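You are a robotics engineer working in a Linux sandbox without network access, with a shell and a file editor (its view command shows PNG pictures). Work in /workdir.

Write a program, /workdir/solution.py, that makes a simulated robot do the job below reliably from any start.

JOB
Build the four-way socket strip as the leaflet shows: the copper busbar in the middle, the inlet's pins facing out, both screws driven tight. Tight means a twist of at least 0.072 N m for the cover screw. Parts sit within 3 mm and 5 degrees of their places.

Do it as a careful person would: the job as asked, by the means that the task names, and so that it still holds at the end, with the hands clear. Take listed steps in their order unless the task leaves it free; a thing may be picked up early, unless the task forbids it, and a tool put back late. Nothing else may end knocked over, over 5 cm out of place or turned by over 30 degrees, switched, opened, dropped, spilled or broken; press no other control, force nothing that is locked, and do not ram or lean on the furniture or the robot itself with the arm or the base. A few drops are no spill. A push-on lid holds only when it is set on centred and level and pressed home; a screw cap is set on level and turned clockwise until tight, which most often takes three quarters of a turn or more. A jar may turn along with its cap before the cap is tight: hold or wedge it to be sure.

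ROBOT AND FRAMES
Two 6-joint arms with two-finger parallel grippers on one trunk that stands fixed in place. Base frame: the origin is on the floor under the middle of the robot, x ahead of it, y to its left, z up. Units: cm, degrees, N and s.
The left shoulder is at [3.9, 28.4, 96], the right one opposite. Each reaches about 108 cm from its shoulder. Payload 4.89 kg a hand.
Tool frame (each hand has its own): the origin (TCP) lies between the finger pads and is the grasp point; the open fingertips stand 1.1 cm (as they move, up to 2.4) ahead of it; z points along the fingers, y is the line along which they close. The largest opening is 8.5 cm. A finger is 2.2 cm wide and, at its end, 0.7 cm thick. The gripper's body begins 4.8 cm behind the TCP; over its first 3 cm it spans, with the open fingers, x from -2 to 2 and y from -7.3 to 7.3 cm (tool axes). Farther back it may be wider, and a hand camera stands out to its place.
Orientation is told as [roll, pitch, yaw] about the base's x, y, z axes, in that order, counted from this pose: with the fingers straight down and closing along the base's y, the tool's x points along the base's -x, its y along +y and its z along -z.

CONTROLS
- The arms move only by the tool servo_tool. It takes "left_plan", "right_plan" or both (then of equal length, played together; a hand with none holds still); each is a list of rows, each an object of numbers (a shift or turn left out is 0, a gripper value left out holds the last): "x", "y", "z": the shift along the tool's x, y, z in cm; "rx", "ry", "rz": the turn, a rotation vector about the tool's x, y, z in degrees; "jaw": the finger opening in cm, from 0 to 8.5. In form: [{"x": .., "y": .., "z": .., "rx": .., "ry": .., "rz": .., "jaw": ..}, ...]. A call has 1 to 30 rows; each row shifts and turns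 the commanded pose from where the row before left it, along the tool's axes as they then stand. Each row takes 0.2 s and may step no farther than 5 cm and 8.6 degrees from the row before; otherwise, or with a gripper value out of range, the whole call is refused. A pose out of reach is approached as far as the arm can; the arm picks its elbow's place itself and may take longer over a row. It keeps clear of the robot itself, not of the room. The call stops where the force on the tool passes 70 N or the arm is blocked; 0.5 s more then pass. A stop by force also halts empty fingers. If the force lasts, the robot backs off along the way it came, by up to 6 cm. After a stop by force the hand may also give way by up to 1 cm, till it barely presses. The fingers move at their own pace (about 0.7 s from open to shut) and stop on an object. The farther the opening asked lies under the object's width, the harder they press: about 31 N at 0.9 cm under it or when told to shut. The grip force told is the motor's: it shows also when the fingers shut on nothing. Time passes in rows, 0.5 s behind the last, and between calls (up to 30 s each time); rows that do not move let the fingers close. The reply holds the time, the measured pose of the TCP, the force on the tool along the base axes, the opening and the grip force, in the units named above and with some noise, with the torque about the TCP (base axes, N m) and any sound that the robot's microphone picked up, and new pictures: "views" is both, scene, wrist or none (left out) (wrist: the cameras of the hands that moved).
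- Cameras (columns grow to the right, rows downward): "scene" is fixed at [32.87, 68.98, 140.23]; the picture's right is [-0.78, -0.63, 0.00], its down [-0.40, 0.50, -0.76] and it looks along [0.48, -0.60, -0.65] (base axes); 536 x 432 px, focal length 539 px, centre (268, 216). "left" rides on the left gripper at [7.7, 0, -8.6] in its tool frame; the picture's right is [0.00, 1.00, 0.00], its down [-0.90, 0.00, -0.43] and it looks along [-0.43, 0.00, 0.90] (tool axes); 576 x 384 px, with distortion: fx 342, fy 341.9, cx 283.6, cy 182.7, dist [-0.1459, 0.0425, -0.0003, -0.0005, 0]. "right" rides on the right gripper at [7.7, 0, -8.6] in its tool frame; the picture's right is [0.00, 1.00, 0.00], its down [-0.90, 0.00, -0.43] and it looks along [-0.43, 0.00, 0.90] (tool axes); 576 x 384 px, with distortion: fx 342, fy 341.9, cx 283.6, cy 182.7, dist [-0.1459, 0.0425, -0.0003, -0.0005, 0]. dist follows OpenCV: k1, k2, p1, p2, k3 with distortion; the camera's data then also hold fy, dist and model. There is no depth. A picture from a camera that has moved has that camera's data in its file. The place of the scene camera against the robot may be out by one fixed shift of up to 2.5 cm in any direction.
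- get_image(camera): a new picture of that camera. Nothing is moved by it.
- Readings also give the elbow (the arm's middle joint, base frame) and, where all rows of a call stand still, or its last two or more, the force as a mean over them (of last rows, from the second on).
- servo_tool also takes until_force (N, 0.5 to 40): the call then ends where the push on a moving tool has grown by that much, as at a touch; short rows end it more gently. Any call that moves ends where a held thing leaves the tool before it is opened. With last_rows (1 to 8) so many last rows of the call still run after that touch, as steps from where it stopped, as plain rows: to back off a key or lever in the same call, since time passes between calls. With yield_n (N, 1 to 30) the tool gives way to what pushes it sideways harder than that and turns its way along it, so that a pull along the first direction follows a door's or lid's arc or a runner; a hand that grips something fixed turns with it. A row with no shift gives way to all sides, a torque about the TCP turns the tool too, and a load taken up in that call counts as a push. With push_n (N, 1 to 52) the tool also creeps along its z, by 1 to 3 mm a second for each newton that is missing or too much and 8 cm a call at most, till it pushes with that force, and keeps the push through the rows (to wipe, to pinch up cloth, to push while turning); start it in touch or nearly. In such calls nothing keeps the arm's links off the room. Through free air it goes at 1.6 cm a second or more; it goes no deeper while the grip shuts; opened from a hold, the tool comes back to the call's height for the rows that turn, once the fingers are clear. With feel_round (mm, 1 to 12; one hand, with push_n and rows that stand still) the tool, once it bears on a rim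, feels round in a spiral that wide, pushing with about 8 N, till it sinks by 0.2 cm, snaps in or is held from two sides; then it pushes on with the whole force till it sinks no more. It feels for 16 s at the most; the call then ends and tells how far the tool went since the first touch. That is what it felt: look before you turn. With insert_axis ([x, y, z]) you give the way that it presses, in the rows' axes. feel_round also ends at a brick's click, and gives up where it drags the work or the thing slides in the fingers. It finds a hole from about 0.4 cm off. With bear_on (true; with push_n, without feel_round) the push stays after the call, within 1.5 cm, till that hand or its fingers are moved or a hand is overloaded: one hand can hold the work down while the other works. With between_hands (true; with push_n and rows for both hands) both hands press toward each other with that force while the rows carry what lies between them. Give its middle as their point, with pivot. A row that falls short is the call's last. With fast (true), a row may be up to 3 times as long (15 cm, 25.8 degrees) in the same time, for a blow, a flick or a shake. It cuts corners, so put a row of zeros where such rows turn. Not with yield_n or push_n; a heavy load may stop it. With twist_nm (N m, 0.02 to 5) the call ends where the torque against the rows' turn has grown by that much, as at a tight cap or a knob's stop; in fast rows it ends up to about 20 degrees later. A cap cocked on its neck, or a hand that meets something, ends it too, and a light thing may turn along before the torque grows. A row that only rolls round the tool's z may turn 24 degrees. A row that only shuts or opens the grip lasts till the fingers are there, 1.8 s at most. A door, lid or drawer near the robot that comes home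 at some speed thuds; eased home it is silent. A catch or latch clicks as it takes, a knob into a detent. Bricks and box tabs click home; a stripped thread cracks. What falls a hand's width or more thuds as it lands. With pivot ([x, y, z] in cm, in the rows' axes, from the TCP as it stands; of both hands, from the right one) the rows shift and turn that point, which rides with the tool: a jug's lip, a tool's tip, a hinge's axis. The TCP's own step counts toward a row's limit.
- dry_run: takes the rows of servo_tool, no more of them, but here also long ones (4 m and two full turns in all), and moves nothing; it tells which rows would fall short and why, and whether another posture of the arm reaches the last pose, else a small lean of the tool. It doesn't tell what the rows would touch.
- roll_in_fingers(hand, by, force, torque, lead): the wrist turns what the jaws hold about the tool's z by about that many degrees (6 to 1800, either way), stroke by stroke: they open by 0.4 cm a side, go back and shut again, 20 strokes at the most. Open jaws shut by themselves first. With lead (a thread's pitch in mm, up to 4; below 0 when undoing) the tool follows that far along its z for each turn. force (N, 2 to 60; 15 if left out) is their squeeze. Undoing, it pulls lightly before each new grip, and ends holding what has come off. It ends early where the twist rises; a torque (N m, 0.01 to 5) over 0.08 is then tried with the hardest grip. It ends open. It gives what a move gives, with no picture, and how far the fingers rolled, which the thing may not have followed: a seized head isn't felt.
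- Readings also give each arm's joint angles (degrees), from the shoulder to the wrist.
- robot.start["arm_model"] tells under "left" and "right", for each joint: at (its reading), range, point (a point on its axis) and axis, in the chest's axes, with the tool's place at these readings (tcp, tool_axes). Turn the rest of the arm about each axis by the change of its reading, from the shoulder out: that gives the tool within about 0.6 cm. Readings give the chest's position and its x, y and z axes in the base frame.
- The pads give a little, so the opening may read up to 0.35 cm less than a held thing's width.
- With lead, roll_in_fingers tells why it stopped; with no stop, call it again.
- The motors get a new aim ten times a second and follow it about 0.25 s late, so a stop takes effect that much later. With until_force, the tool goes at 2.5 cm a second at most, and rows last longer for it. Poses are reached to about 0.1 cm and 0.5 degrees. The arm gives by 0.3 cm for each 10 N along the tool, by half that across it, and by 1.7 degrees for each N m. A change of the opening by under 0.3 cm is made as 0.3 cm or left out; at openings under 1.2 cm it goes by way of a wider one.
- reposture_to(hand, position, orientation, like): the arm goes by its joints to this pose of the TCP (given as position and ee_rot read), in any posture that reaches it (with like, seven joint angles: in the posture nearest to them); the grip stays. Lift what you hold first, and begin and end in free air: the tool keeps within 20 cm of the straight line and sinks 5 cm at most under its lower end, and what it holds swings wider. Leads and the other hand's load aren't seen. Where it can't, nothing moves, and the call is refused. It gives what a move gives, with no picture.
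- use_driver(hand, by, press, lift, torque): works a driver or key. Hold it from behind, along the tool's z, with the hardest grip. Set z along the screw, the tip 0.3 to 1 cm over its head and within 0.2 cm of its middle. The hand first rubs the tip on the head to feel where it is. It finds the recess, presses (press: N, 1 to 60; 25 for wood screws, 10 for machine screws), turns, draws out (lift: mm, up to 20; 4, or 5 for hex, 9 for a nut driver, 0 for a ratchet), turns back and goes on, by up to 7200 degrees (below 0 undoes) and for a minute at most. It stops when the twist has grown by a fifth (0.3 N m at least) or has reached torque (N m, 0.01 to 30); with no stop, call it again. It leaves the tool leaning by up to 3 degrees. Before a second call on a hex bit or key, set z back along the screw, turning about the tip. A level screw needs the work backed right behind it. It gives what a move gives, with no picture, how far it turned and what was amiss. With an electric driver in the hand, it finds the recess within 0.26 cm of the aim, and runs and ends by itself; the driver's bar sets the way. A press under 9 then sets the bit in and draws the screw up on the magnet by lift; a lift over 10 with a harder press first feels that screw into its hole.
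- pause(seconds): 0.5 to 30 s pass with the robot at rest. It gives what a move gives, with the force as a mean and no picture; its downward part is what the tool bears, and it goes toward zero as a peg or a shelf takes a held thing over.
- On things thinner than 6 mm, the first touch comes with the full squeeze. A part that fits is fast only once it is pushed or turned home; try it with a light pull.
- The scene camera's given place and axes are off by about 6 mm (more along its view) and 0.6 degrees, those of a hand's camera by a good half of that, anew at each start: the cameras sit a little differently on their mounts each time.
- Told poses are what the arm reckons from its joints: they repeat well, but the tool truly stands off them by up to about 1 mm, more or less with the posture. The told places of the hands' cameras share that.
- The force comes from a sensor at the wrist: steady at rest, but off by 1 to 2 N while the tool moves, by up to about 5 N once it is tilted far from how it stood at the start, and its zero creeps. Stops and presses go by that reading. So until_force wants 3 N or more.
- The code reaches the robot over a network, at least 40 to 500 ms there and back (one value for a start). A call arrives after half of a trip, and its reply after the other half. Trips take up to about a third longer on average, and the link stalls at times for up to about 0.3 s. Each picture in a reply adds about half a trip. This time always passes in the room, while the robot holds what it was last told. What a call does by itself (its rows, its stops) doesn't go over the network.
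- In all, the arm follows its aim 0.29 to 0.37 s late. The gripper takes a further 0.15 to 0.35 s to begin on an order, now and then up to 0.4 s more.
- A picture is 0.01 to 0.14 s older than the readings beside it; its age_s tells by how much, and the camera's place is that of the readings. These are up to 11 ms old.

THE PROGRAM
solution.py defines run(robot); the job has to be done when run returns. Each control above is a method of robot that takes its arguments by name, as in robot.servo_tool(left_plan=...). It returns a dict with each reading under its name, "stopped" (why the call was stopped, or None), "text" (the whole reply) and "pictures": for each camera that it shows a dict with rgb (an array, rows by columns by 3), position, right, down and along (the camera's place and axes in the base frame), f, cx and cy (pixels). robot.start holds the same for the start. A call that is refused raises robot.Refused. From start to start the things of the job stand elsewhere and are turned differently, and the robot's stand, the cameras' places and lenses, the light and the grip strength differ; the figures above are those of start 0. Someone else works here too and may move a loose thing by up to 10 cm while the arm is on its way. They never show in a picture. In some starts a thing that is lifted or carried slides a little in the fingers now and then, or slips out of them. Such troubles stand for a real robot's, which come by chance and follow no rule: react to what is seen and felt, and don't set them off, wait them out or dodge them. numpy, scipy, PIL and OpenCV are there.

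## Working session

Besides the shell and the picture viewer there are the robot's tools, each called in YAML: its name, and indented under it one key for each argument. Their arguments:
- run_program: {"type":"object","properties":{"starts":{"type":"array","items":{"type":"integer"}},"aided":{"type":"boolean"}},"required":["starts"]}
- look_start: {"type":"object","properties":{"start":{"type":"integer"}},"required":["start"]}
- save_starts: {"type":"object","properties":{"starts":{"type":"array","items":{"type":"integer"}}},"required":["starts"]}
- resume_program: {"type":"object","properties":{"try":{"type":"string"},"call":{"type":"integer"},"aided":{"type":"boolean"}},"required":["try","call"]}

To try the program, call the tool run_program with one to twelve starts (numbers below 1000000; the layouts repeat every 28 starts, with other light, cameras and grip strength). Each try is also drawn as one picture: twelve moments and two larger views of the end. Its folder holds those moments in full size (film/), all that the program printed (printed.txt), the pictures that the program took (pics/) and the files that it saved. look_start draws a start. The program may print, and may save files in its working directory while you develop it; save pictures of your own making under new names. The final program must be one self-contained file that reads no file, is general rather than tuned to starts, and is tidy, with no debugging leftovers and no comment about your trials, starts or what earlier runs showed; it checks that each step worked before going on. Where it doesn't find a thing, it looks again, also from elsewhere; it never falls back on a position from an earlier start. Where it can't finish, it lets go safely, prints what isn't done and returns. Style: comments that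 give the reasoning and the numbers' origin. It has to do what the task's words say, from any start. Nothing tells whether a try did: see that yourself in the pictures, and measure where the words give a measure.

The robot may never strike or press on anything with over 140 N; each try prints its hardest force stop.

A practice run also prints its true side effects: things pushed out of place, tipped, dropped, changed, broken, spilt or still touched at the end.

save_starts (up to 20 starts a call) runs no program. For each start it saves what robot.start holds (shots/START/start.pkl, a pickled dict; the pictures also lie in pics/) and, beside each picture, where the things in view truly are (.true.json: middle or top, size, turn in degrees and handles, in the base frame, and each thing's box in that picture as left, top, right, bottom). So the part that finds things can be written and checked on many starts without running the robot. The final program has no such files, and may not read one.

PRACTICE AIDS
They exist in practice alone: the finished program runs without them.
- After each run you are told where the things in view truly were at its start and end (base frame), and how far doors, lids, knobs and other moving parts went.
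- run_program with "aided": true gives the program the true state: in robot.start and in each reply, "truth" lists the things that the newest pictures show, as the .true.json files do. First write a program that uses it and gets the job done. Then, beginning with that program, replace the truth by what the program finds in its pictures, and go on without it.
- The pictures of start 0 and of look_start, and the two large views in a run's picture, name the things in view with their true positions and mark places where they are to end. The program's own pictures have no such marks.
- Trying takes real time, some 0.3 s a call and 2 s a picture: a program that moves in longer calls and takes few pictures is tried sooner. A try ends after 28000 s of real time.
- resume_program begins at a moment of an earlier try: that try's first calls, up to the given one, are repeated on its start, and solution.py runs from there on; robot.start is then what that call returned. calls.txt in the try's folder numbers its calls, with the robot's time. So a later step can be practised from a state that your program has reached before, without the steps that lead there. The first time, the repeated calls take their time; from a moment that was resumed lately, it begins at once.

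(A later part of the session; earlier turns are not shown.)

```bash
cd /workdir && cat src/50_hands.py src/60_bench.py
```

```text
# ---------------------------------------------------------------------------------------------
# The hands
# ---------------------------------------------------------------------------------------------


class Setback(Exception):
    """A step went wrong; looking again and trying anew may mend it."""


def tool_pose(point, yaw, tilt=0.0):
    """Fingers that close level, leaning about that line; a positive tilt lifts the camera."""
    return flat(*point, yaw) @ pose(turn=(0, tilt, 0)) @ FINGERS_DOWN


def yaw_and_tilt(T):
    return math.degrees(math.atan2(-T[0, 1], T[1, 1])), math.degrees(math.atan2(T[2, 0], -T[2, 2]))


def hand_boxes(opening):
    """The whole hand in its tool frame: fingers, body, housing, the box on that, and the camera."""
    return finger_boxes(opening) + [(oblong(4, 14.8), -9.5, -4.7), (oblong(8, 8), -20, -9.5),
                                    (oblong(2.6, 4, -4.3), -11.8, -8), (oblong(4, 4.6, 8), -11.3, -8)]


@functools.cache
def hand_points(opening):
    """Points all over the hand's skin, closer together toward the fingertips."""
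    points = []
    for outline, back, front in hand_boxes(opening):
        spacing = 0.3 if front > 0 else 0.6 if front > -4 else 1.2
        (x0, y0), (x1, y1) = outline.min(0), outline.max(0)
        lines = [np.linspace(a, b, 2 + int((b - a) / spacing)) for a, b in ((x0, x1), (y0, y1), (back, front))]
        block = np.stack(np.meshgrid(*lines, indexing="ij"), -1)
        skin = np.ones(block.shape[:3], bool)
        skin[1:-1, 1:-1, 1:-1] = False
        points.append(block[skin])
    return np.vstack(points)


class Hand:
    """One arm with its gripper and camera. Link lengths and the wrist's range are the arm model's."""

    STRETCH = 81.7  # upper arm and forearm in line
    ROLL_LIMIT = 170  # the last joint turns 175 degrees either way

    def __init__(self, robot, name):
        self.robot, self.name, self.side = robot, name, 1 if name == "left" else -1
        self.shoulder = np.array([6.0, 42.0 * self.side, 96.0])
        self.park = tool_pose((42, 48 * self.side, 106), 0)
        self.mount_error, self.offset = np.eye(4), np.eye(4)  # of the camera and the fingers from what is told
        self.note(robot.start)
        self.told_mount = inverse(self.pose) @ told_camera(robot.start["pictures"][name])

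    def note(self, reply):
        self.pose = pose(reply[f"{self.name}_position"])
        self.pose[:3, :3] = Rotation.from_euler("xyz", reply[f"{self.name}_ee_rot"], degrees=True).as_matrix()
        self.pose = self.pose @ FINGERS_DOWN @ self.offset
        self.opening = reply[f"{self.name}_grip_width"]
        self.force = np.array(reply[f"{self.name}_force"])
        return reply

    def set_offset(self, shift):
        self.offset = self.offset @ pose(shift)
        self.pose = self.pose @ pose(shift)

    @property
    def is_out(self):
        return length(self.pose[:3, 3] - self.park[:3, 3]) > 5

    def posture(self, T):
        """For a tool pose: how much farther the arm could stretch, the last joint's angle, and the
        middles of the wrist's three joints."""
        last = T[:3, 3] - 24.2 * T[:3, 2]
        out = (last - self.shoulder)[:2]
        bearing = math.atan2(out[1], out[0]) + self.side * math.asin(min(1, 13.4 / length(out)))
        normal = np.array([-math.sin(bearing), math.cos(bearing), 0])  # of the plane in which the arm bends
        axis = unit(np.cross(T[:3, 2], normal))
        middle = last - 10 * axis
        first = middle + 13.4 * self.side * normal
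        roll = math.degrees(math.atan2(axis @ T[:3, 1], -axis @ T[:3, 0]))
        return self.STRETCH - length(first - self.shoulder), roll, np.array([last, middle, first])

    def reaches(self, T, spare=0.8):
        slack, roll, _ = self.posture(T)
        return spare < slack < 55 and abs(roll) < self.ROLL_LIMIT - 3 * spare

    def can_work_at(self, T):
        """Is it in reach, with the jaws level and the wrist well above the bench?"""
        return abs(T[2, 1]) < 0.3 and abs(yaw_and_tilt(T)[1]) < 62 and self.reaches(T)

    def within_reach(self, T):
        """T, drawn level toward the shoulder as far as need be."""
        for _ in range(4):
            T = shifted(T, max(0, 0.6 - self.posture(T)[0]) * unit((self.shoulder - T[:3, 3]) * (1, 1, 0)))
        return T

    def play(self, poses, jaw=None, **options):
        """Goes through the poses. Only a touch that was asked for may stop it."""
        for first in range(0, len(poses), 30):
            chunk = poses[first:first + 30]
            steps = [self.offset @ inverse(a) @ b @ inverse(self.offset) for a, b in zip([self.pose] + chunk, chunk)]
            rows = [dict(zip(("x", "y", "z", "rx", "ry", "rz"), map(float, np.r_[step[:3, 3], rotvec(step)])))
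                    for step in steps]
            if jaw is not None and first == 0:
                rows[0]["jaw"] = float(np.clip(jaw, 0, 8.5))
            try:
                reply = self.note(self.robot.servo_tool(**{f"{self.name}_plan": rows}, **options))
            except self.robot.Refused as refusal:
                raise Setback(str(refusal)) from refusal
            if reply["stopped"]:
                if not options or "left the tool" in reply["stopped"]:
                    raise Setback(reply["stopped"])
                break
        return reply

    def go(self, *goals, step=2.0, **options):
        """Goes in straight lines; the last row stands still, so that the pose is read at rest."""
        poses = [self.pose]
        for goal in goals:
            start = poses[-1]
            turn, shift = rotvec(inverse(start) @ goal), goal[:3, 3] - start[:3, 3]
            count = max(1, math.ceil(length(shift) / step), math.ceil(length(turn) / 8))
            poses += [shifted(start @ pose(turn=turn * k / count), shift * k / count) for k in range(1, count + 1)]
        return self.play(poses[1:] + poses[-1:], **options)

    def touch(self, goal, force=5.0, step=0.08):
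        """Goes toward the goal until something resists, and tells whether something did."""
        return bool(self.go(goal, step=step, until_force=force)["stopped"])

    def lower(self, goal, beyond, step=0.1):
        """Goes down to the goal and a little beyond, slowly at the end, unless something resists."""
        return self.touch(raised(goal, 1.0), 8, 0.5) or self.touch(raised(goal, -beyond), 5, step)

    def rise(self, by):
        self.go(raised(self.pose, 0.6 * by), self.within_reach(raised(self.pose, by)), step=0.9)

    def settle(self, goal, radius):
        """Brings the tool over the goal to within 0.3 mm, and points `radius` from it nearly as well.

        The joints stick on short moves, so every correction comes down afresh from 1 cm above,
        and since each arrival scatters, later corrections are averaged with the earlier ones.
        """
        for trial in range(1, 6):
            shift, turn = goal[:3, 3] - self.pose[:3, 3], rotvec(goal @ inverse(self.pose))
            if length(shift[:2]) < 0.03 and abs(shift[2]) < 0.2 and length(turn) < min(0.35, 3 / radius):
                return
            share = 1 / max(1, trial - 1)
            target = shifted(turned(self.pose, turn * share, self.pose[:3, 3]), shift * share)
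            self.go(raised(target, 1), target, step=0.6)

    def set_jaw(self, opening):
        self.play([self.pose], jaw=opening)

    def look(self):
        return View(self.robot.get_image(camera=self.name)["pictures"][self.name], self)


# ---------------------------------------------------------------------------------------------
# The bench and what is known to be on it
# ---------------------------------------------------------------------------------------------

BENCH_TOP = 74.0
ROOM = np.array([[40.0, 130.0], [-90.0, 90.0]])  # the part of the floor plan that is mapped
WORK_AREA = np.array([[50.0, 114.0], [-75.0, 65.0]])  # all that the arms reach of the bench
CELL = 0.1
STOCK = ([BASE, COVER, RACK, DRIVER_BLOCK, SCREW_BLOCK, DRIVER, COPPER, BRASS, BRASS] + 4 * [INSERT] + 4 * [SHUTTER]
         + [ROCKER, INLET, CUTOUT, SURGE_BLOCK, LENS, SCREW, SCREW])


class Thing:
    """A thing whose pose follows its holder: a hand, another thing or None. It is lost until seen."""

    def __init__(self, kind):
        self.kind, self.holder, self.local, self.lost = kind, None, np.eye(4), True

    def put(self, T, holder=None):
        self.holder, self.local, self.lost = holder, inverse(holder.pose) @ T if holder else T, False

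    def lose(self):
        self.put(self.pose)
        self.lost = True

    @property
    def pose(self):
        return self.holder.pose @ self.local if self.holder else self.local

    @property
    def middle(self):
        return apply(self.pose, self.kind.middle)

    @property
    def root(self):
        """The thing at the bottom of the stack that this one is part of."""
        return self.holder.root if isinstance(self.holder, Thing) else self

    def rides_on(self, holder):
        return self.holder is holder or isinstance(self.holder, Thing) and self.holder.rides_on(holder)


def cells_of(points):
    """Index of the map's cells under these points."""
    index = np.clip(np.round((points[..., :2] - ROOM[:, 0]) / CELL), 0, np.ptp(ROOM, axis=1) / CELL - 1)
    return tuple(np.moveaxis(index.astype(int), -1, 0))


def round_kernel(radius, cell=CELL):
    size = 2 * round(radius / cell) + 1
    return cv2.getStructuringElement(cv2.MORPH_ELLIPSE, (size, size))


def clash(kind, T, other):
    """Would a thing of that kind at T take up the same room as the other one? Pockets don't count."""
    def inside(a, at_a, b, at_b):
        core = 0.8 * a.points[::5] + 0.2 * a.middle
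        return b.contains(apply(inverse(at_b) @ at_a, np.vstack([core, 0.5 * (core + a.middle)]))).mean() > 0.15
    if other.kind in (BASE, RACK, DRIVER_BLOCK) and T[2, 3] > BENCH_TOP + 0.2:
        return False
    return inside(kind, T, other.kind, other.pose) or inside(other.kind, other.pose, kind, T)


class Obstacles:
    """The height of everything on the bench, widened by margins."""

    def __init__(self, heights):
        self.heights, self.widened = heights, {}

    def clear_of(self, points, margin, gap):
        if margin not in self.widened:
            self.widened[margin] = cv2.dilate(self.heights, round_kernel(margin))
        return (points[:, 2] > self.widened[margin][cells_of(points)] + gap).all()

    def admit(self, hand, T, opening, margin, gap):
        """Is there room for the hand at T, and for the wrist's joints, which are 12 cm thick?"""
        wrist = hand.posture(T)[2]
        under_wrist = (wrist[:, None] + np.c_[np.vstack([disc(12), disc(6)]), np.full(40, -6)]).reshape(-1, 3)
        return (self.clear_of(apply(T, hand_points(round(opening, 1))), margin, gap)
                and self.clear_of(under_wrist, 0.75, 1))


class Bench:
    def __init__(self):
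        self.stock = [Thing(kind) for kind in STOCK]
        self.on_mat = np.ones(np.round(np.ptp(ROOM, axis=1) / CELL).astype(int), bool)
        self.clutter = np.full(self.on_mat.shape, BENCH_TOP - 0.2, np.float32)  # fingertips may graze the mat

    @property
    def things(self):
        return [thing for thing in self.stock if not thing.root.lost]

    @property
    def lost(self):
        return [thing for thing in self.stock if thing.lost]

    def all(self, kind):
        return [thing for thing in self.stock if thing.kind is kind]

    def carried_by(self, holder):
        """The things that move with a hand or a thing, the thing itself included."""
        return [thing for thing in self.stock if thing is holder or thing.rides_on(holder)]

    def others(self, *but):
        return [(thing.kind, thing.pose) for thing in self.things if thing not in but]

    def floor(self, points):
        """The bench's height at these points, and NaN beside it."""
        return np.where(self.on_mat[cells_of(points)], BENCH_TOP, np.nan)

    def map_room(self, views):
        """Maps how far the mat goes, and what stands on it besides the known things (leaflet, bins)."""
        cell = 0.5
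        grid = grid_over(ROOM, cell)
        signs = paint_signs(views, np.dstack([grid, np.full(grid.shape[:2], BENCH_TOP)]), [PAINT_NUMBER["mat"]], ())
        mat = cv2.morphologyEx(np.uint8(np.fmax.reduce(signs) > 0.5), cv2.MORPH_OPEN, round_kernel(1, cell))
        outline = cv2.fillConvexPoly(np.zeros_like(mat), cv2.convexHull(cv2.findNonZero(mat)), 1)
        known = cv2.dilate(self.heights(bare=True), round_kernel(1.5))[cells_of(grid)] > BENCH_TOP
        unknown = np.uint8((mat == 0) & ~known & (np.cumsum(outline, axis=0) > 0))
        unknown = cv2.morphologyEx(unknown, cv2.MORPH_OPEN, round_kernel(3, cell))
        # Only a thing's foot shows where it stands. It is taken to rise from there as steeply as
        # the leaflet does, the tallest of them.
        rise = np.zeros(mat.shape, np.float32)
        for row in range(1, len(rise)):
            rise[row] = unknown[row] * np.minimum(rise[row - 1] + 3 * cell, 28)
        inner = cv2.erode(outline, round_kernel(1, cell), borderValue=0)
        size = self.on_mat.shape[::-1]
        self.on_mat = cv2.resize(inner, size, interpolation=cv2.INTER_NEAREST) > 0
        self.clutter = BENCH_TOP - 0.2 + cv2.resize(rise, size, interpolation=cv2.INTER_NEAREST)

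    def heights(self, but=(), bare=False):
        heights = np.zeros_like(self.clutter)
        prisms = [apply(T, corners) for kind, T in self.others(*but) for corners in kind.corners]
        for corners in sorted(prisms, key=lambda corners: corners[:, 2].max()):
            outline = np.round((corners[:, :2] - ROOM[:, 0])[:, ::-1] * 16 / CELL).astype(np.int32)
            cv2.fillConvexPoly(heights, cv2.convexHull(outline), float(corners[:, 2].max()), shift=4)
        return heights if bare else np.maximum(heights, self.clutter)

    def obstacles(self, *but):
        return Obstacles(self.heights(but))

    def room_around(self, *but):
        """For each cell, the distance to the nearest thing or to the mat's edge."""
        free = np.uint8(self.on_mat & (self.heights(but) <= BENCH_TOP))
        return cv2.distanceTransform(free, cv2.DIST_L2, 5) * CELL

    def free_places(self, thing, rest, yaws, cost):
        """For each yaw the most open place for a thing, allowing for `cost` of its outline's points.

        Gives (merit, pose), best first; room counts up to the 3.5 cm that the fingers can use.
        """
        grid, room = grid_over(WORK_AREA, 1.0), self.room_around(*self.carried_by(thing))
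        half = np.ptp(apply(rest, thing.kind.hull), axis=0)[:2] / 2
        footprint = np.array([*itertools.product(*(np.linspace(-h, h, 2 + int(h)) for h in half))])
        places = []
        for yaw in yaws:
            points = grid[:, :, None] + footprint @ flat(0, 0, 0, yaw)[:2, :2].T
            free = room[cells_of(points)].min(2)
            merit = np.where(free > 1.1, np.minimum(free, 3.5) - cost(points), -np.inf)
            merit -= 0.02 * length(grid - thing.middle[:2])
            best = np.unravel_index(np.argmax(merit), merit.shape)
            if np.isfinite(merit[best]):
                places.append((merit[best], flat(*grid[best], BENCH_TOP, yaw) @ rest))
        return sorted(places, key=lambda place: -place[0])

    def review(self, views):
        """Gives up as lost what these views should show plainly but don't."""
        for thing in self.things:
            others = self.others(thing)
            near = [view for view in views
                    if length(view.camera[:3, 3] - thing.middle) < 35 and view.shows(thing.middle[None], others)[0]]
            if not thing.holder and len(near) > 1 and fit(thing.kind, thing.pose, near, ON_BENCH, others, 0.5)[1] < 0.15:
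                thing.lose()

    def take_stock(self, views, area=WORK_AREA, least=0.27, fallen=False):
        """Seeks the lost things in these views; `fallen` ones also tipped over or on top of others.

        Large things come first, so that they are no longer mistaken for small ones.
        """
        for kind in dict.fromkeys(thing.kind for thing in self.lost):
            self._accept(kind, self._in_holder(kind, views), 0.45)
            if any(thing.lost for thing in self.all(kind)):
                count = len(self.all(kind)) + 3
                fits = search(kind, kind.rests[:None if fallen else 1], views, area, self.floor, self.others(), count)
                if fallen:
                    tops = cv2.dilate(self.heights(bare=True), round_kernel(0.4))
                    beside = cv2.dilate(tops, round_kernel(1.5)) > 0
                    tops = np.where(beside, np.maximum(tops, BENCH_TOP), np.nan)
                    # A freer fit is always a little better, hence the handicap.
                    fits += [(quality - 0.08, T) for quality, T in search(
                        kind, kind.rests, views, area, lambda points: tops[cells_of(points)], self.others(), 3, ANY_POSE)]
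                self._accept(kind, fits, least)

    def _accept(self, kind, fits, least):
        """Gives the lost things of that kind the best of these places at which there is room."""
        for quality, T in sorted(fits, key=lambda found: -found[0]):
            thing = next((thing for thing in self.all(kind) if thing.lost), None)
            if thing and quality > least and not any(clash(kind, T, other) for other in self.things):
                thing.put(T, self.all(DRIVER_BLOCK)[0] if kind is DRIVER and T[2, 2] > 0.9 else None)
                thing.quality = quality  # DEV

    def _in_holder(self, kind, views):
        """Fits of the screwdriver in its block, or of a busbar in the rack."""
        def tried(shape, T):
            return fit(shape, T, views, ON_BENCH, self.others(), doubt=0.6)[::-1]

        fits = []
        for holder in self.things:
            if kind is DRIVER and holder.kind is DRIVER_BLOCK:
                fits += [tried(DRIVER, holder.pose @ flat(0, 0, BLOCK_FLOOR, yaw)) for yaw in (0, 30)]
            if kind in (COPPER, BRASS) and holder.kind is RACK:
                for y in RACK_GROOVES:
                    metals = {metal: tried(metal, holder.pose @ pose((0, y, POCKET_FLOOR))) for metal in (COPPER, BRASS)}
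                    fits += [metals[kind]] * (metals[kind] is max(metals.values(), key=lambda found: found[0]))
        return fits
```

```bash
cd /workdir && cat src/70_grasps.py src/80_worker.py
```

```text
# ---------------------------------------------------------------------------------------------
# Choosing a grasp
# ---------------------------------------------------------------------------------------------

UPRIGHT = (0, -10, 10, -20, 20)  # tilts at which the camera still judges a seat well
ANY_TILT = (0, -15, 15, -25, 25, -35, 35, -42, 42, -47, 47, 55)
RELEASE = 0.55  # by which the jaws open to let go; a change under 0.3 is not made truly
SKEWS = (-15, 15, -30, 30, -45, 45, -60, 60)
DEPTHS = (0.45, 0.52, 0.7, 0.85, 1.0, 1.3, 1.7, 2.2, 2.8, 3.5)  # of the fingertips under a handle's top
PAD = np.array([(x, 0, -back) for x in np.arange(-1.05, 1.1, 0.1) for back in np.arange(0.05, 3.7, 0.1)])


class Grasp(NamedTuple):
    hand: Hand
    tool: np.ndarray  # in the thing's frame as it lies
    held: np.ndarray  # the thing in the tool's frame, once the jaws have squared it
    width: float
    opening: float  # on the way in
    goal: np.ndarray


def pad_places(half_length, foot, top, tilt, depths):
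    """Ways to lay a pad on a face that reaches from `foot` to `top`.

    Each is (merit, place of the pad's tip along the face and in height). The merit grows with the
    area touched, up to the 4 square cm beyond which the grip is no firmer.
    """
    pad = apply(tool_pose((0, 0, 0), 0, tilt), PAD)[:, ::2]
    corner = -1.1 * abs(math.sin(math.radians(tilt)))
    deepest = top - foot
    for depth in sorted({min(depth, deepest) for depth in depths}):
        height = top - depth - corner
        on = pad[pad[:, 1] + height < top, 0]
        for share in (0, -0.35, 0.35, -0.7, 0.7) if len(on) else ():
            along = share * half_length - on.mean()
            area = 0.01 * np.sum(np.abs(on + along) < half_length)
            if area > min(0.3, 0.25 * half_length * deepest):
                yield 0.5 * math.log(min(area, 4)) - 0.6 * abs(share), along, height


def holds(thing, tilts, skews):
    """Ways to grip a thing as it lies, best first: (merit, tool pose, width, normal of the gripped faces)."""
    T, found = thing.pose, []
    underside = apply(T, thing.kind.hull)[:, 2].min()
    for rank, (frame, size) in enumerate(thing.kind.handles):
        frame = T @ frame
        if abs(frame[2, 1]) > 0.45:
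            continue
        centre, yaw = frame[:3, 3], yaw_and_tilt(frame)[0]
        half_length, half_height = (np.abs(axis @ frame[:3, :3]) @ size / 2 for axis in (flat(0, 0, 0, yaw)[:3, 0], UP))
        low = centre[2] + half_height - underside < 0.8  # a screw is taken with the fingertips on the mat
        foot, top = ((underside + 0.02, centre[2] + 0.1) if low
                     else (max(centre[2] - half_height, underside + 0.25), centre[2] + half_height))
        off_balance = length((centre - thing.middle)[:2]) + 0.1 * (rank > 0) + 10 * abs(frame[2, 1])
        for tilt in tilts:
            for merit, along, height in pad_places(half_length, foot, top, tilt, DEPTHS[-1:] if low else DEPTHS):
                tip = tool_pose((along, 0, height), 0, tilt) @ pose((0, 0, -tip_reach(size[1])))
                found += [(merit - 0.12 * off_balance - (tilt / 50) ** 2 - abs(skew) / 30,
                           flat(*centre[:2], 0, yaw + flip + skew) @ tip, size[1], frame[:3, 1] * (-1 if flip else 1))
                          for flip in (0, 180) for skew in skews]
    return sorted(found, key=lambda hold: -hold[0])


def plan_grasp(bench, hands, thing, goals, tilts=ANY_TILT, skews=(0,), tightest=0.3, tilt_cost=0.0):
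    """The best grasp with which a hand can take the thing and leave it at one of the goals.

    With a skew the jaws come at the thing askew and square it as they shut, which lets a leaning
    hand reach farther. `tightest` is the least room that the fingers need at the goal.
    """
    with_it, without_it = bench.obstacles(), bench.obstacles(*bench.carried_by(thing))
    best, best_merit = None, -np.inf

    def room(obstacles, hand, T, opening, least):
        """A bonus of up to 0.5 for the room around the hand; minus infinity if it has none."""
        return next((bonus for margin, gap, bonus in ((0.75, 0.12, 0.5), (0.3, 0.12, 0.35), (0.1, 0.12, 0.25), (0, 0, 0))
                     if margin >= least and obstacles.admit(hand, T, opening, margin, gap)), -np.inf)

    for merit, tool, width, normal in holds(thing, tilts, skews):
        if merit + 1.1 < best_merit:
            break
        able = [hand for hand in hands if hand.reaches(tool)]
        if not able or not without_it.admit(able[0], tool, width, 0.1, 0.12):
            continue
        squaring = turn_between(normal, tool[:3, 1])
        held = inverse(tool) @ turned(thing.pose, squaring, apply(tool, tip_reach(width) * UP))
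        slacks = (2.5, 4, 6) if length(squaring) > 10 else (2, 1.4, 0.9)
        for hand in able:
            openings = [width + slack for slack in slacks if width + slack < 8.6]
            bonus, opening = max((room(with_it, hand, tool, opening, 0.3), opening) for opening in openings)
            for goal in goals if bonus > 0 else ():
                there = goal @ inverse(held)
                if hand.can_work_at(there):
                    total = (merit + bonus + room(without_it, hand, there, width + RELEASE, tightest)
                             - tilt_cost * abs(yaw_and_tilt(there)[1]) + 0.1 * hand.is_out
                             - 0.0005 * abs(hand.posture(tool)[1] - hand.posture(there)[1]))
                    if total > best_merit:
                        best, best_merit = Grasp(hand, inverse(thing.pose) @ tool, held, width, opening, goal), total
    return best


# ---------------------------------------------------------------------------------------------
# Looking, taking and setting down
# ---------------------------------------------------------------------------------------------


class Worker:
    """What the two hands can do on the bench. One works at a time, while the other is parked."""

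    def __init__(self, robot):
        self.robot, self.bench = robot, Bench()
        self.hands = [Hand(robot, "left"), Hand(robot, "right")]

    def travel(self, hand, goal, jaw=None):
        """Takes the hand from a pose above the things to another, as low as there is room."""
        for other in self.hands:
            if other is not hand and other.is_out and goal is not hand.park:
                self.travel(other, other.park)
        load = self.bench.carried_by(hand)
        obstacles, start = self.bench.obstacles(*load), hand.pose
        carried = np.vstack([np.empty((0, 3))] + [apply(inverse(start) @ t.pose, t.kind.points[::3]) for t in load])
        (yaw, tilt), (end_yaw, end_tilt) = yaw_and_tilt(start), yaw_and_tilt(goal)
        short = wrap(end_yaw - yaw)
        for height, turn in itertools.product(BENCH_TOP + np.arange(8, 44, 4), (short, short - math.copysign(360, short))):
            stations = np.array([[*start[:3, 3], yaw, tilt], [*start[:2, 3], max(start[2, 3], height), yaw, tilt],
                                 [*goal[:2, 3], max(goal[2, 3], height), yaw + turn, end_tilt],
                                 [*goal[:3, 3], yaw + turn, end_tilt]])
            legs = []
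            for a, b in zip(stations, stations[1:]):
                count = math.ceil(max(length((b - a)[:3]) / 3.2, length((b - a)[3:]) / 6.5))
                legs.append([hand.within_reach(tool_pose(s[:3], *s[3:])) for s in np.linspace(a, b, count + 1)[1:]])
            rolls = [hand.posture(T)[1] for T in [start] + sum(legs, [])]
            if (np.abs(np.diff(rolls, append=rolls[-1])) < 90).all() and max(map(abs, rolls)) < hand.ROLL_LIMIT + 3 and all(
                    obstacles.admit(hand, T, opening, 1.5, 1.0) and obstacles.clear_of(apply(T, carried), 1.5, 1.0)
                    for T in legs[1] for opening in {hand.opening, jaw or hand.opening}):
                hand.go(*sum(legs, [])[:-1], goal, step=4.5, jaw=jaw)
                return
        raise Setback("there is no free way for the hand")

    def viewpoints(self, hand, point, distance):
        """Poses from which the hand's camera looks at a point."""
        obstacles = self.bench.obstacles()
        for yaw, tilt in itertools.product(range(-180, 180, 30), (0, -20, 20, 40)):
            T = tool_pose((0, 0, 0), yaw, tilt)
            T = shifted(T, point - apply(T @ hand.told_mount, distance * UP))
            if hand.reaches(T, 2) and obstacles.admit(hand, T, 8.5, 1.5, 2.5):
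                yield T

    def look_round(self, point, count, distance, hands=None):
        """Views of a point from sides as different as can be reached."""
        hands = hands or [hand for hand in self.hands if not self.bench.carried_by(hand)]
        for distance in distance + np.arange(0, 30, 5):
            poses, hand = max((([*self.viewpoints(hand, point, distance)], hand) for hand in hands),
                              key=lambda found: len(found[0]) + 5 * found[1].is_out)
            if len(poses) >= 2 * count:
                break
        chosen = []
        for _ in range(min(count, len(poses))):
            chosen.append(max(poses, key=lambda T: min([length(rotvec(inverse(T) @ other)) for other in chosen] + [100])
                              - 0.1 * length(rotvec(inverse(T) @ hand.pose))))
        chosen.sort(key=lambda T: hand.posture(T)[1] * (1 if hand.posture(hand.pose)[1] < 0 else -1))
        views = []
        for T in chosen:
            self.travel(hand, T, jaw=8.5)
            views.append(hand.look())
        return views

    def overview(self, aside=0):
        """Views of the whole bench from 30 cm above it, four from each hand."""
        views = []
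        for hand in self.hands:
            outer, inner = (36, 10) if hand.side > 0 else (-44, -16)
            for x, y, tilt in ((61, outer, 0), (61, inner, 0), (81, inner, -6), (81, outer, -6)):
                T = tool_pose((x - abs(aside) / 3, y + aside, BENCH_TOP + 30), -aside, tilt)
                self.travel(hand, hand.within_reach(T), None if self.bench.carried_by(hand) else 8.5)
                views.append(hand.look())
        return views

    def look_for(self, things, least):
        """Seeks each thing from close by, around the place where it was last."""
        for thing in things:
            thing.lose()
            middle = np.r_[np.clip(thing.middle[:2], *WORK_AREA.T), BENCH_TOP]
            views = self.look_round(middle, 3, 22 + thing.kind.radius / 2)
            self.bench.review(views)
            area = middle[:2, None] + np.array([-1, 1]) * (13 + thing.kind.radius)
            self.bench.take_stock(views, area, least, fallen=True)
            self.note("looked for", thing.kind.name, least, thing.lost or (_f(thing.quality), _f(thing.pose)), [t.kind.name for t in self.bench.lost])  # DEV

    def search_bench(self):
        """Seeks the lost things all over the bench, from other places each time."""
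        for aside in (0, 10, -10):
            sought = self.bench.lost
            if sought:
                self.bench.take_stock(self.overview(aside), fallen=True)
                self.look_for([thing for thing in sought if not thing.lost], 0.3)
        self.bench.stock = [thing for thing in self.bench.stock if not (thing.lost and thing.kind in (RACK, SCREW_BLOCK))]
        if self.bench.lost:
            raise Setback(f"the {self.bench.lost[0].kind.name} is nowhere to be seen")

    def find_lost(self):
        self.look_for(self.bench.lost, 0.42)
        self.search_bench()

    def confirm(self, thing, views):
        """Corrects a thing's pose by these views, and tells whether it still is about where it was."""
        kind, before, others = thing.kind, thing.pose, self.bench.others(thing)
        fits = [fit(kind, before, views, ON_BENCH, others, doubt) for doubt in (0, 0.7)]
        T, quality = max(fits, key=lambda found: found[1] - 0.1 * length((found[0] - before)[:3, 3]))
        self.note("confirm", kind.name, quality, inverse(before) @ T, *[f[1] for f in fits])  # DEV
        if quality < 0.3:
            thing.lose()
            self.find_lost()
            return False
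        thing.put(tabs_in_place(T, views) if kind is INLET else T)
        return length((T - before)[:3, 3]) < 0.8 and length(rotvec(inverse(before) @ thing.pose)) < 12

    def take(self, thing, grasp):
        """Picks a thing up, unless a last look shows it elsewhere. Tells whether it did."""
        hand = grasp.hand
        self.travel(hand, hand.within_reach(raised(thing.pose @ grasp.tool, 7)), jaw=grasp.opening)
        if not self.confirm(thing.root, [hand.look()]):
            return False
        target = thing.pose @ grasp.tool
        on_mat = apply(target, hand_points(round(grasp.width, 1)))[:, 2].min() < BENCH_TOP + 0.1
        hand.go(raised(target, 4.5))
        hand.lower(target, *((0.3, 0.1) if on_mat else (0, 0.2)))
        if hand.pose[2, 3] > target[2, 3] + 0.25:
            thing.root.lose()
            raise Setback(f"the fingers met something on the way to the {thing.kind.name}")
        hand.set_jaw(0)
        # The jaws centre and square the thing; its other offsets stay as they were on the bench.
        miss = target[:3, :3].T @ ((target - hand.pose)[:3, 3] * (1, 1, not on_mat))
        thing.put(hand.pose @ pose(miss * (1, 0, 1)) @ grasp.held, hand)
        self.note("gripped", thing.kind.name, hand.opening, grasp.width, inverse(hand.pose) @ target)  # DEV
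        hand.rise(9 if thing.kind is DRIVER else 4.5)
        if not max(0.08, grasp.width - 0.35) < hand.opening < grasp.width + 0.5:
            raise Setback(f"the {thing.kind.name} is not in the jaws as it should be")
        return True

    def fetch(self, thing, plan, hands):
        """Gets a thing into one of these hands with a grasp made by `plan`, moving it first if none suits."""
        for _ in range(7):
            grasp = plan()
            self.note("plan", thing.kind.name, grasp)  # DEV
            if not grasp:
                self.bring_near(thing.root, plan, hands)
            elif self.take(thing, grasp):
                return grasp
        raise Setback(f"the {thing.kind.name} could not be taken")

    def measure_held(self, thing, view):
        """Finds how a thing sits in the jaws. They fix it across the pads, but it may have slid."""
        others, start = self.bench.others(thing), view.tool @ thing.local
        frame = view.tool @ pose((0, 0, tip_reach(thing.holder.opening) - 0.5))
        T, quality = fit(thing.kind, start, [view], (0.1, 0.02, 0.01, 0.03, 0.05, 0.1), others, frame=frame)
        slid, better = fit(thing.kind, start, [view], (0.5, 0.02, 0.5, 0.1, 10, 0.1), others, 0.6, frame)
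        self.note("held", thing.kind.name, quality, inverse(frame) @ T @ inverse(start) @ frame, better, inverse(frame) @ slid @ inverse(start) @ frame)  # DEV
        if better > max(quality + 0.2, 0.45):
            T, quality = slid, better
        if quality > 0.4:
            thing.local = inverse(view.tool) @ T

    def let_go(self, thing, T, holder=None):
        hand = thing.holder
        hand.set_jaw(hand.opening + RELEASE)
        thing.put(T, holder)
        hand.rise(7)

    def set_down(self, thing, goal):
        hand, target = thing.holder, goal @ inverse(thing.local)
        self.travel(hand, hand.within_reach(raised(target, 4.5)))
        hand.lower(target, 0.8)
        self.note("set down", hand.pose[2, 3] - target[2, 3])  # DEV
        self.let_go(thing, goal)

    def open_places(self, thing, rest, hands):
        """Places for a thing with room around it, within easy reach of these hands if possible."""
        def beyond_reach(points):
            return 0.5 * sum(np.maximum(length(points.mean(2) - hand.shoulder[:2]) - 84, 0) for hand in hands)

        return [T for _, T in self.bench.free_places(thing, rest, range(0, 360, 30), beyond_reach)]

    def put_aside(self, thing):
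        """Sets a held thing down on the bench in any way that it can lie."""
        hand, obstacles = thing.holder, self.bench.obstacles(*self.bench.carried_by(thing))
        for rest in thing.kind.rests:
            for goal in sum(map(thing.kind.alike, self.open_places(thing, rest, [hand])), []):
                there = goal @ inverse(thing.local)
                if hand.can_work_at(there) and obstacles.admit(hand, raised(there, 0.5), hand.opening + RELEASE, 0.3, 0):
                    return self.set_down(thing, goal)
        raise Setback(f"there is no place to put the {thing.kind.name} down")

    def move(self, thing, goals):
        """Carries a thing to one of these poses on the bench; tells whether any grasp allows that."""
        for skews in ((0,), SKEWS) if goals else ():
            grasp = plan_grasp(self.bench, self.hands, thing, goals, ANY_TILT, skews)
            if grasp:
                self.note("move", thing.kind.name, grasp)  # DEV
                tips_over = angle_between(thing.pose[2, :3], grasp.goal[2, :3]) > 30
                if self.take(thing, grasp):
                    self.set_down(thing, grasp.goal)
                    if tips_over:
                        self.look_for([thing], 0.3)
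                        self.search_bench()
                return True
        return False

    def bring_near(self, thing, plan, hands):
        """Moves a thing that is too far, hemmed in or tipped over to where `plan` finds a grasp.

        Failing that, it is turned onto a side, from which it may be stood up, or at least brought nearer.
        """
        def suits(goal):
            before = thing.pose
            thing.put(goal)
            grasp = plan()
            thing.put(before)
            return grasp is not None

        usual, *tipped = [self.open_places(thing, rest, hands) for rest in thing.kind.rests]
        if not any(self.move(thing, sum(map(thing.kind.alike, goals), [])) for goals in [filter(suits, usual), *tipped]):
            raise Setback(f"no hand can take the {thing.kind.name} where it lies")
```

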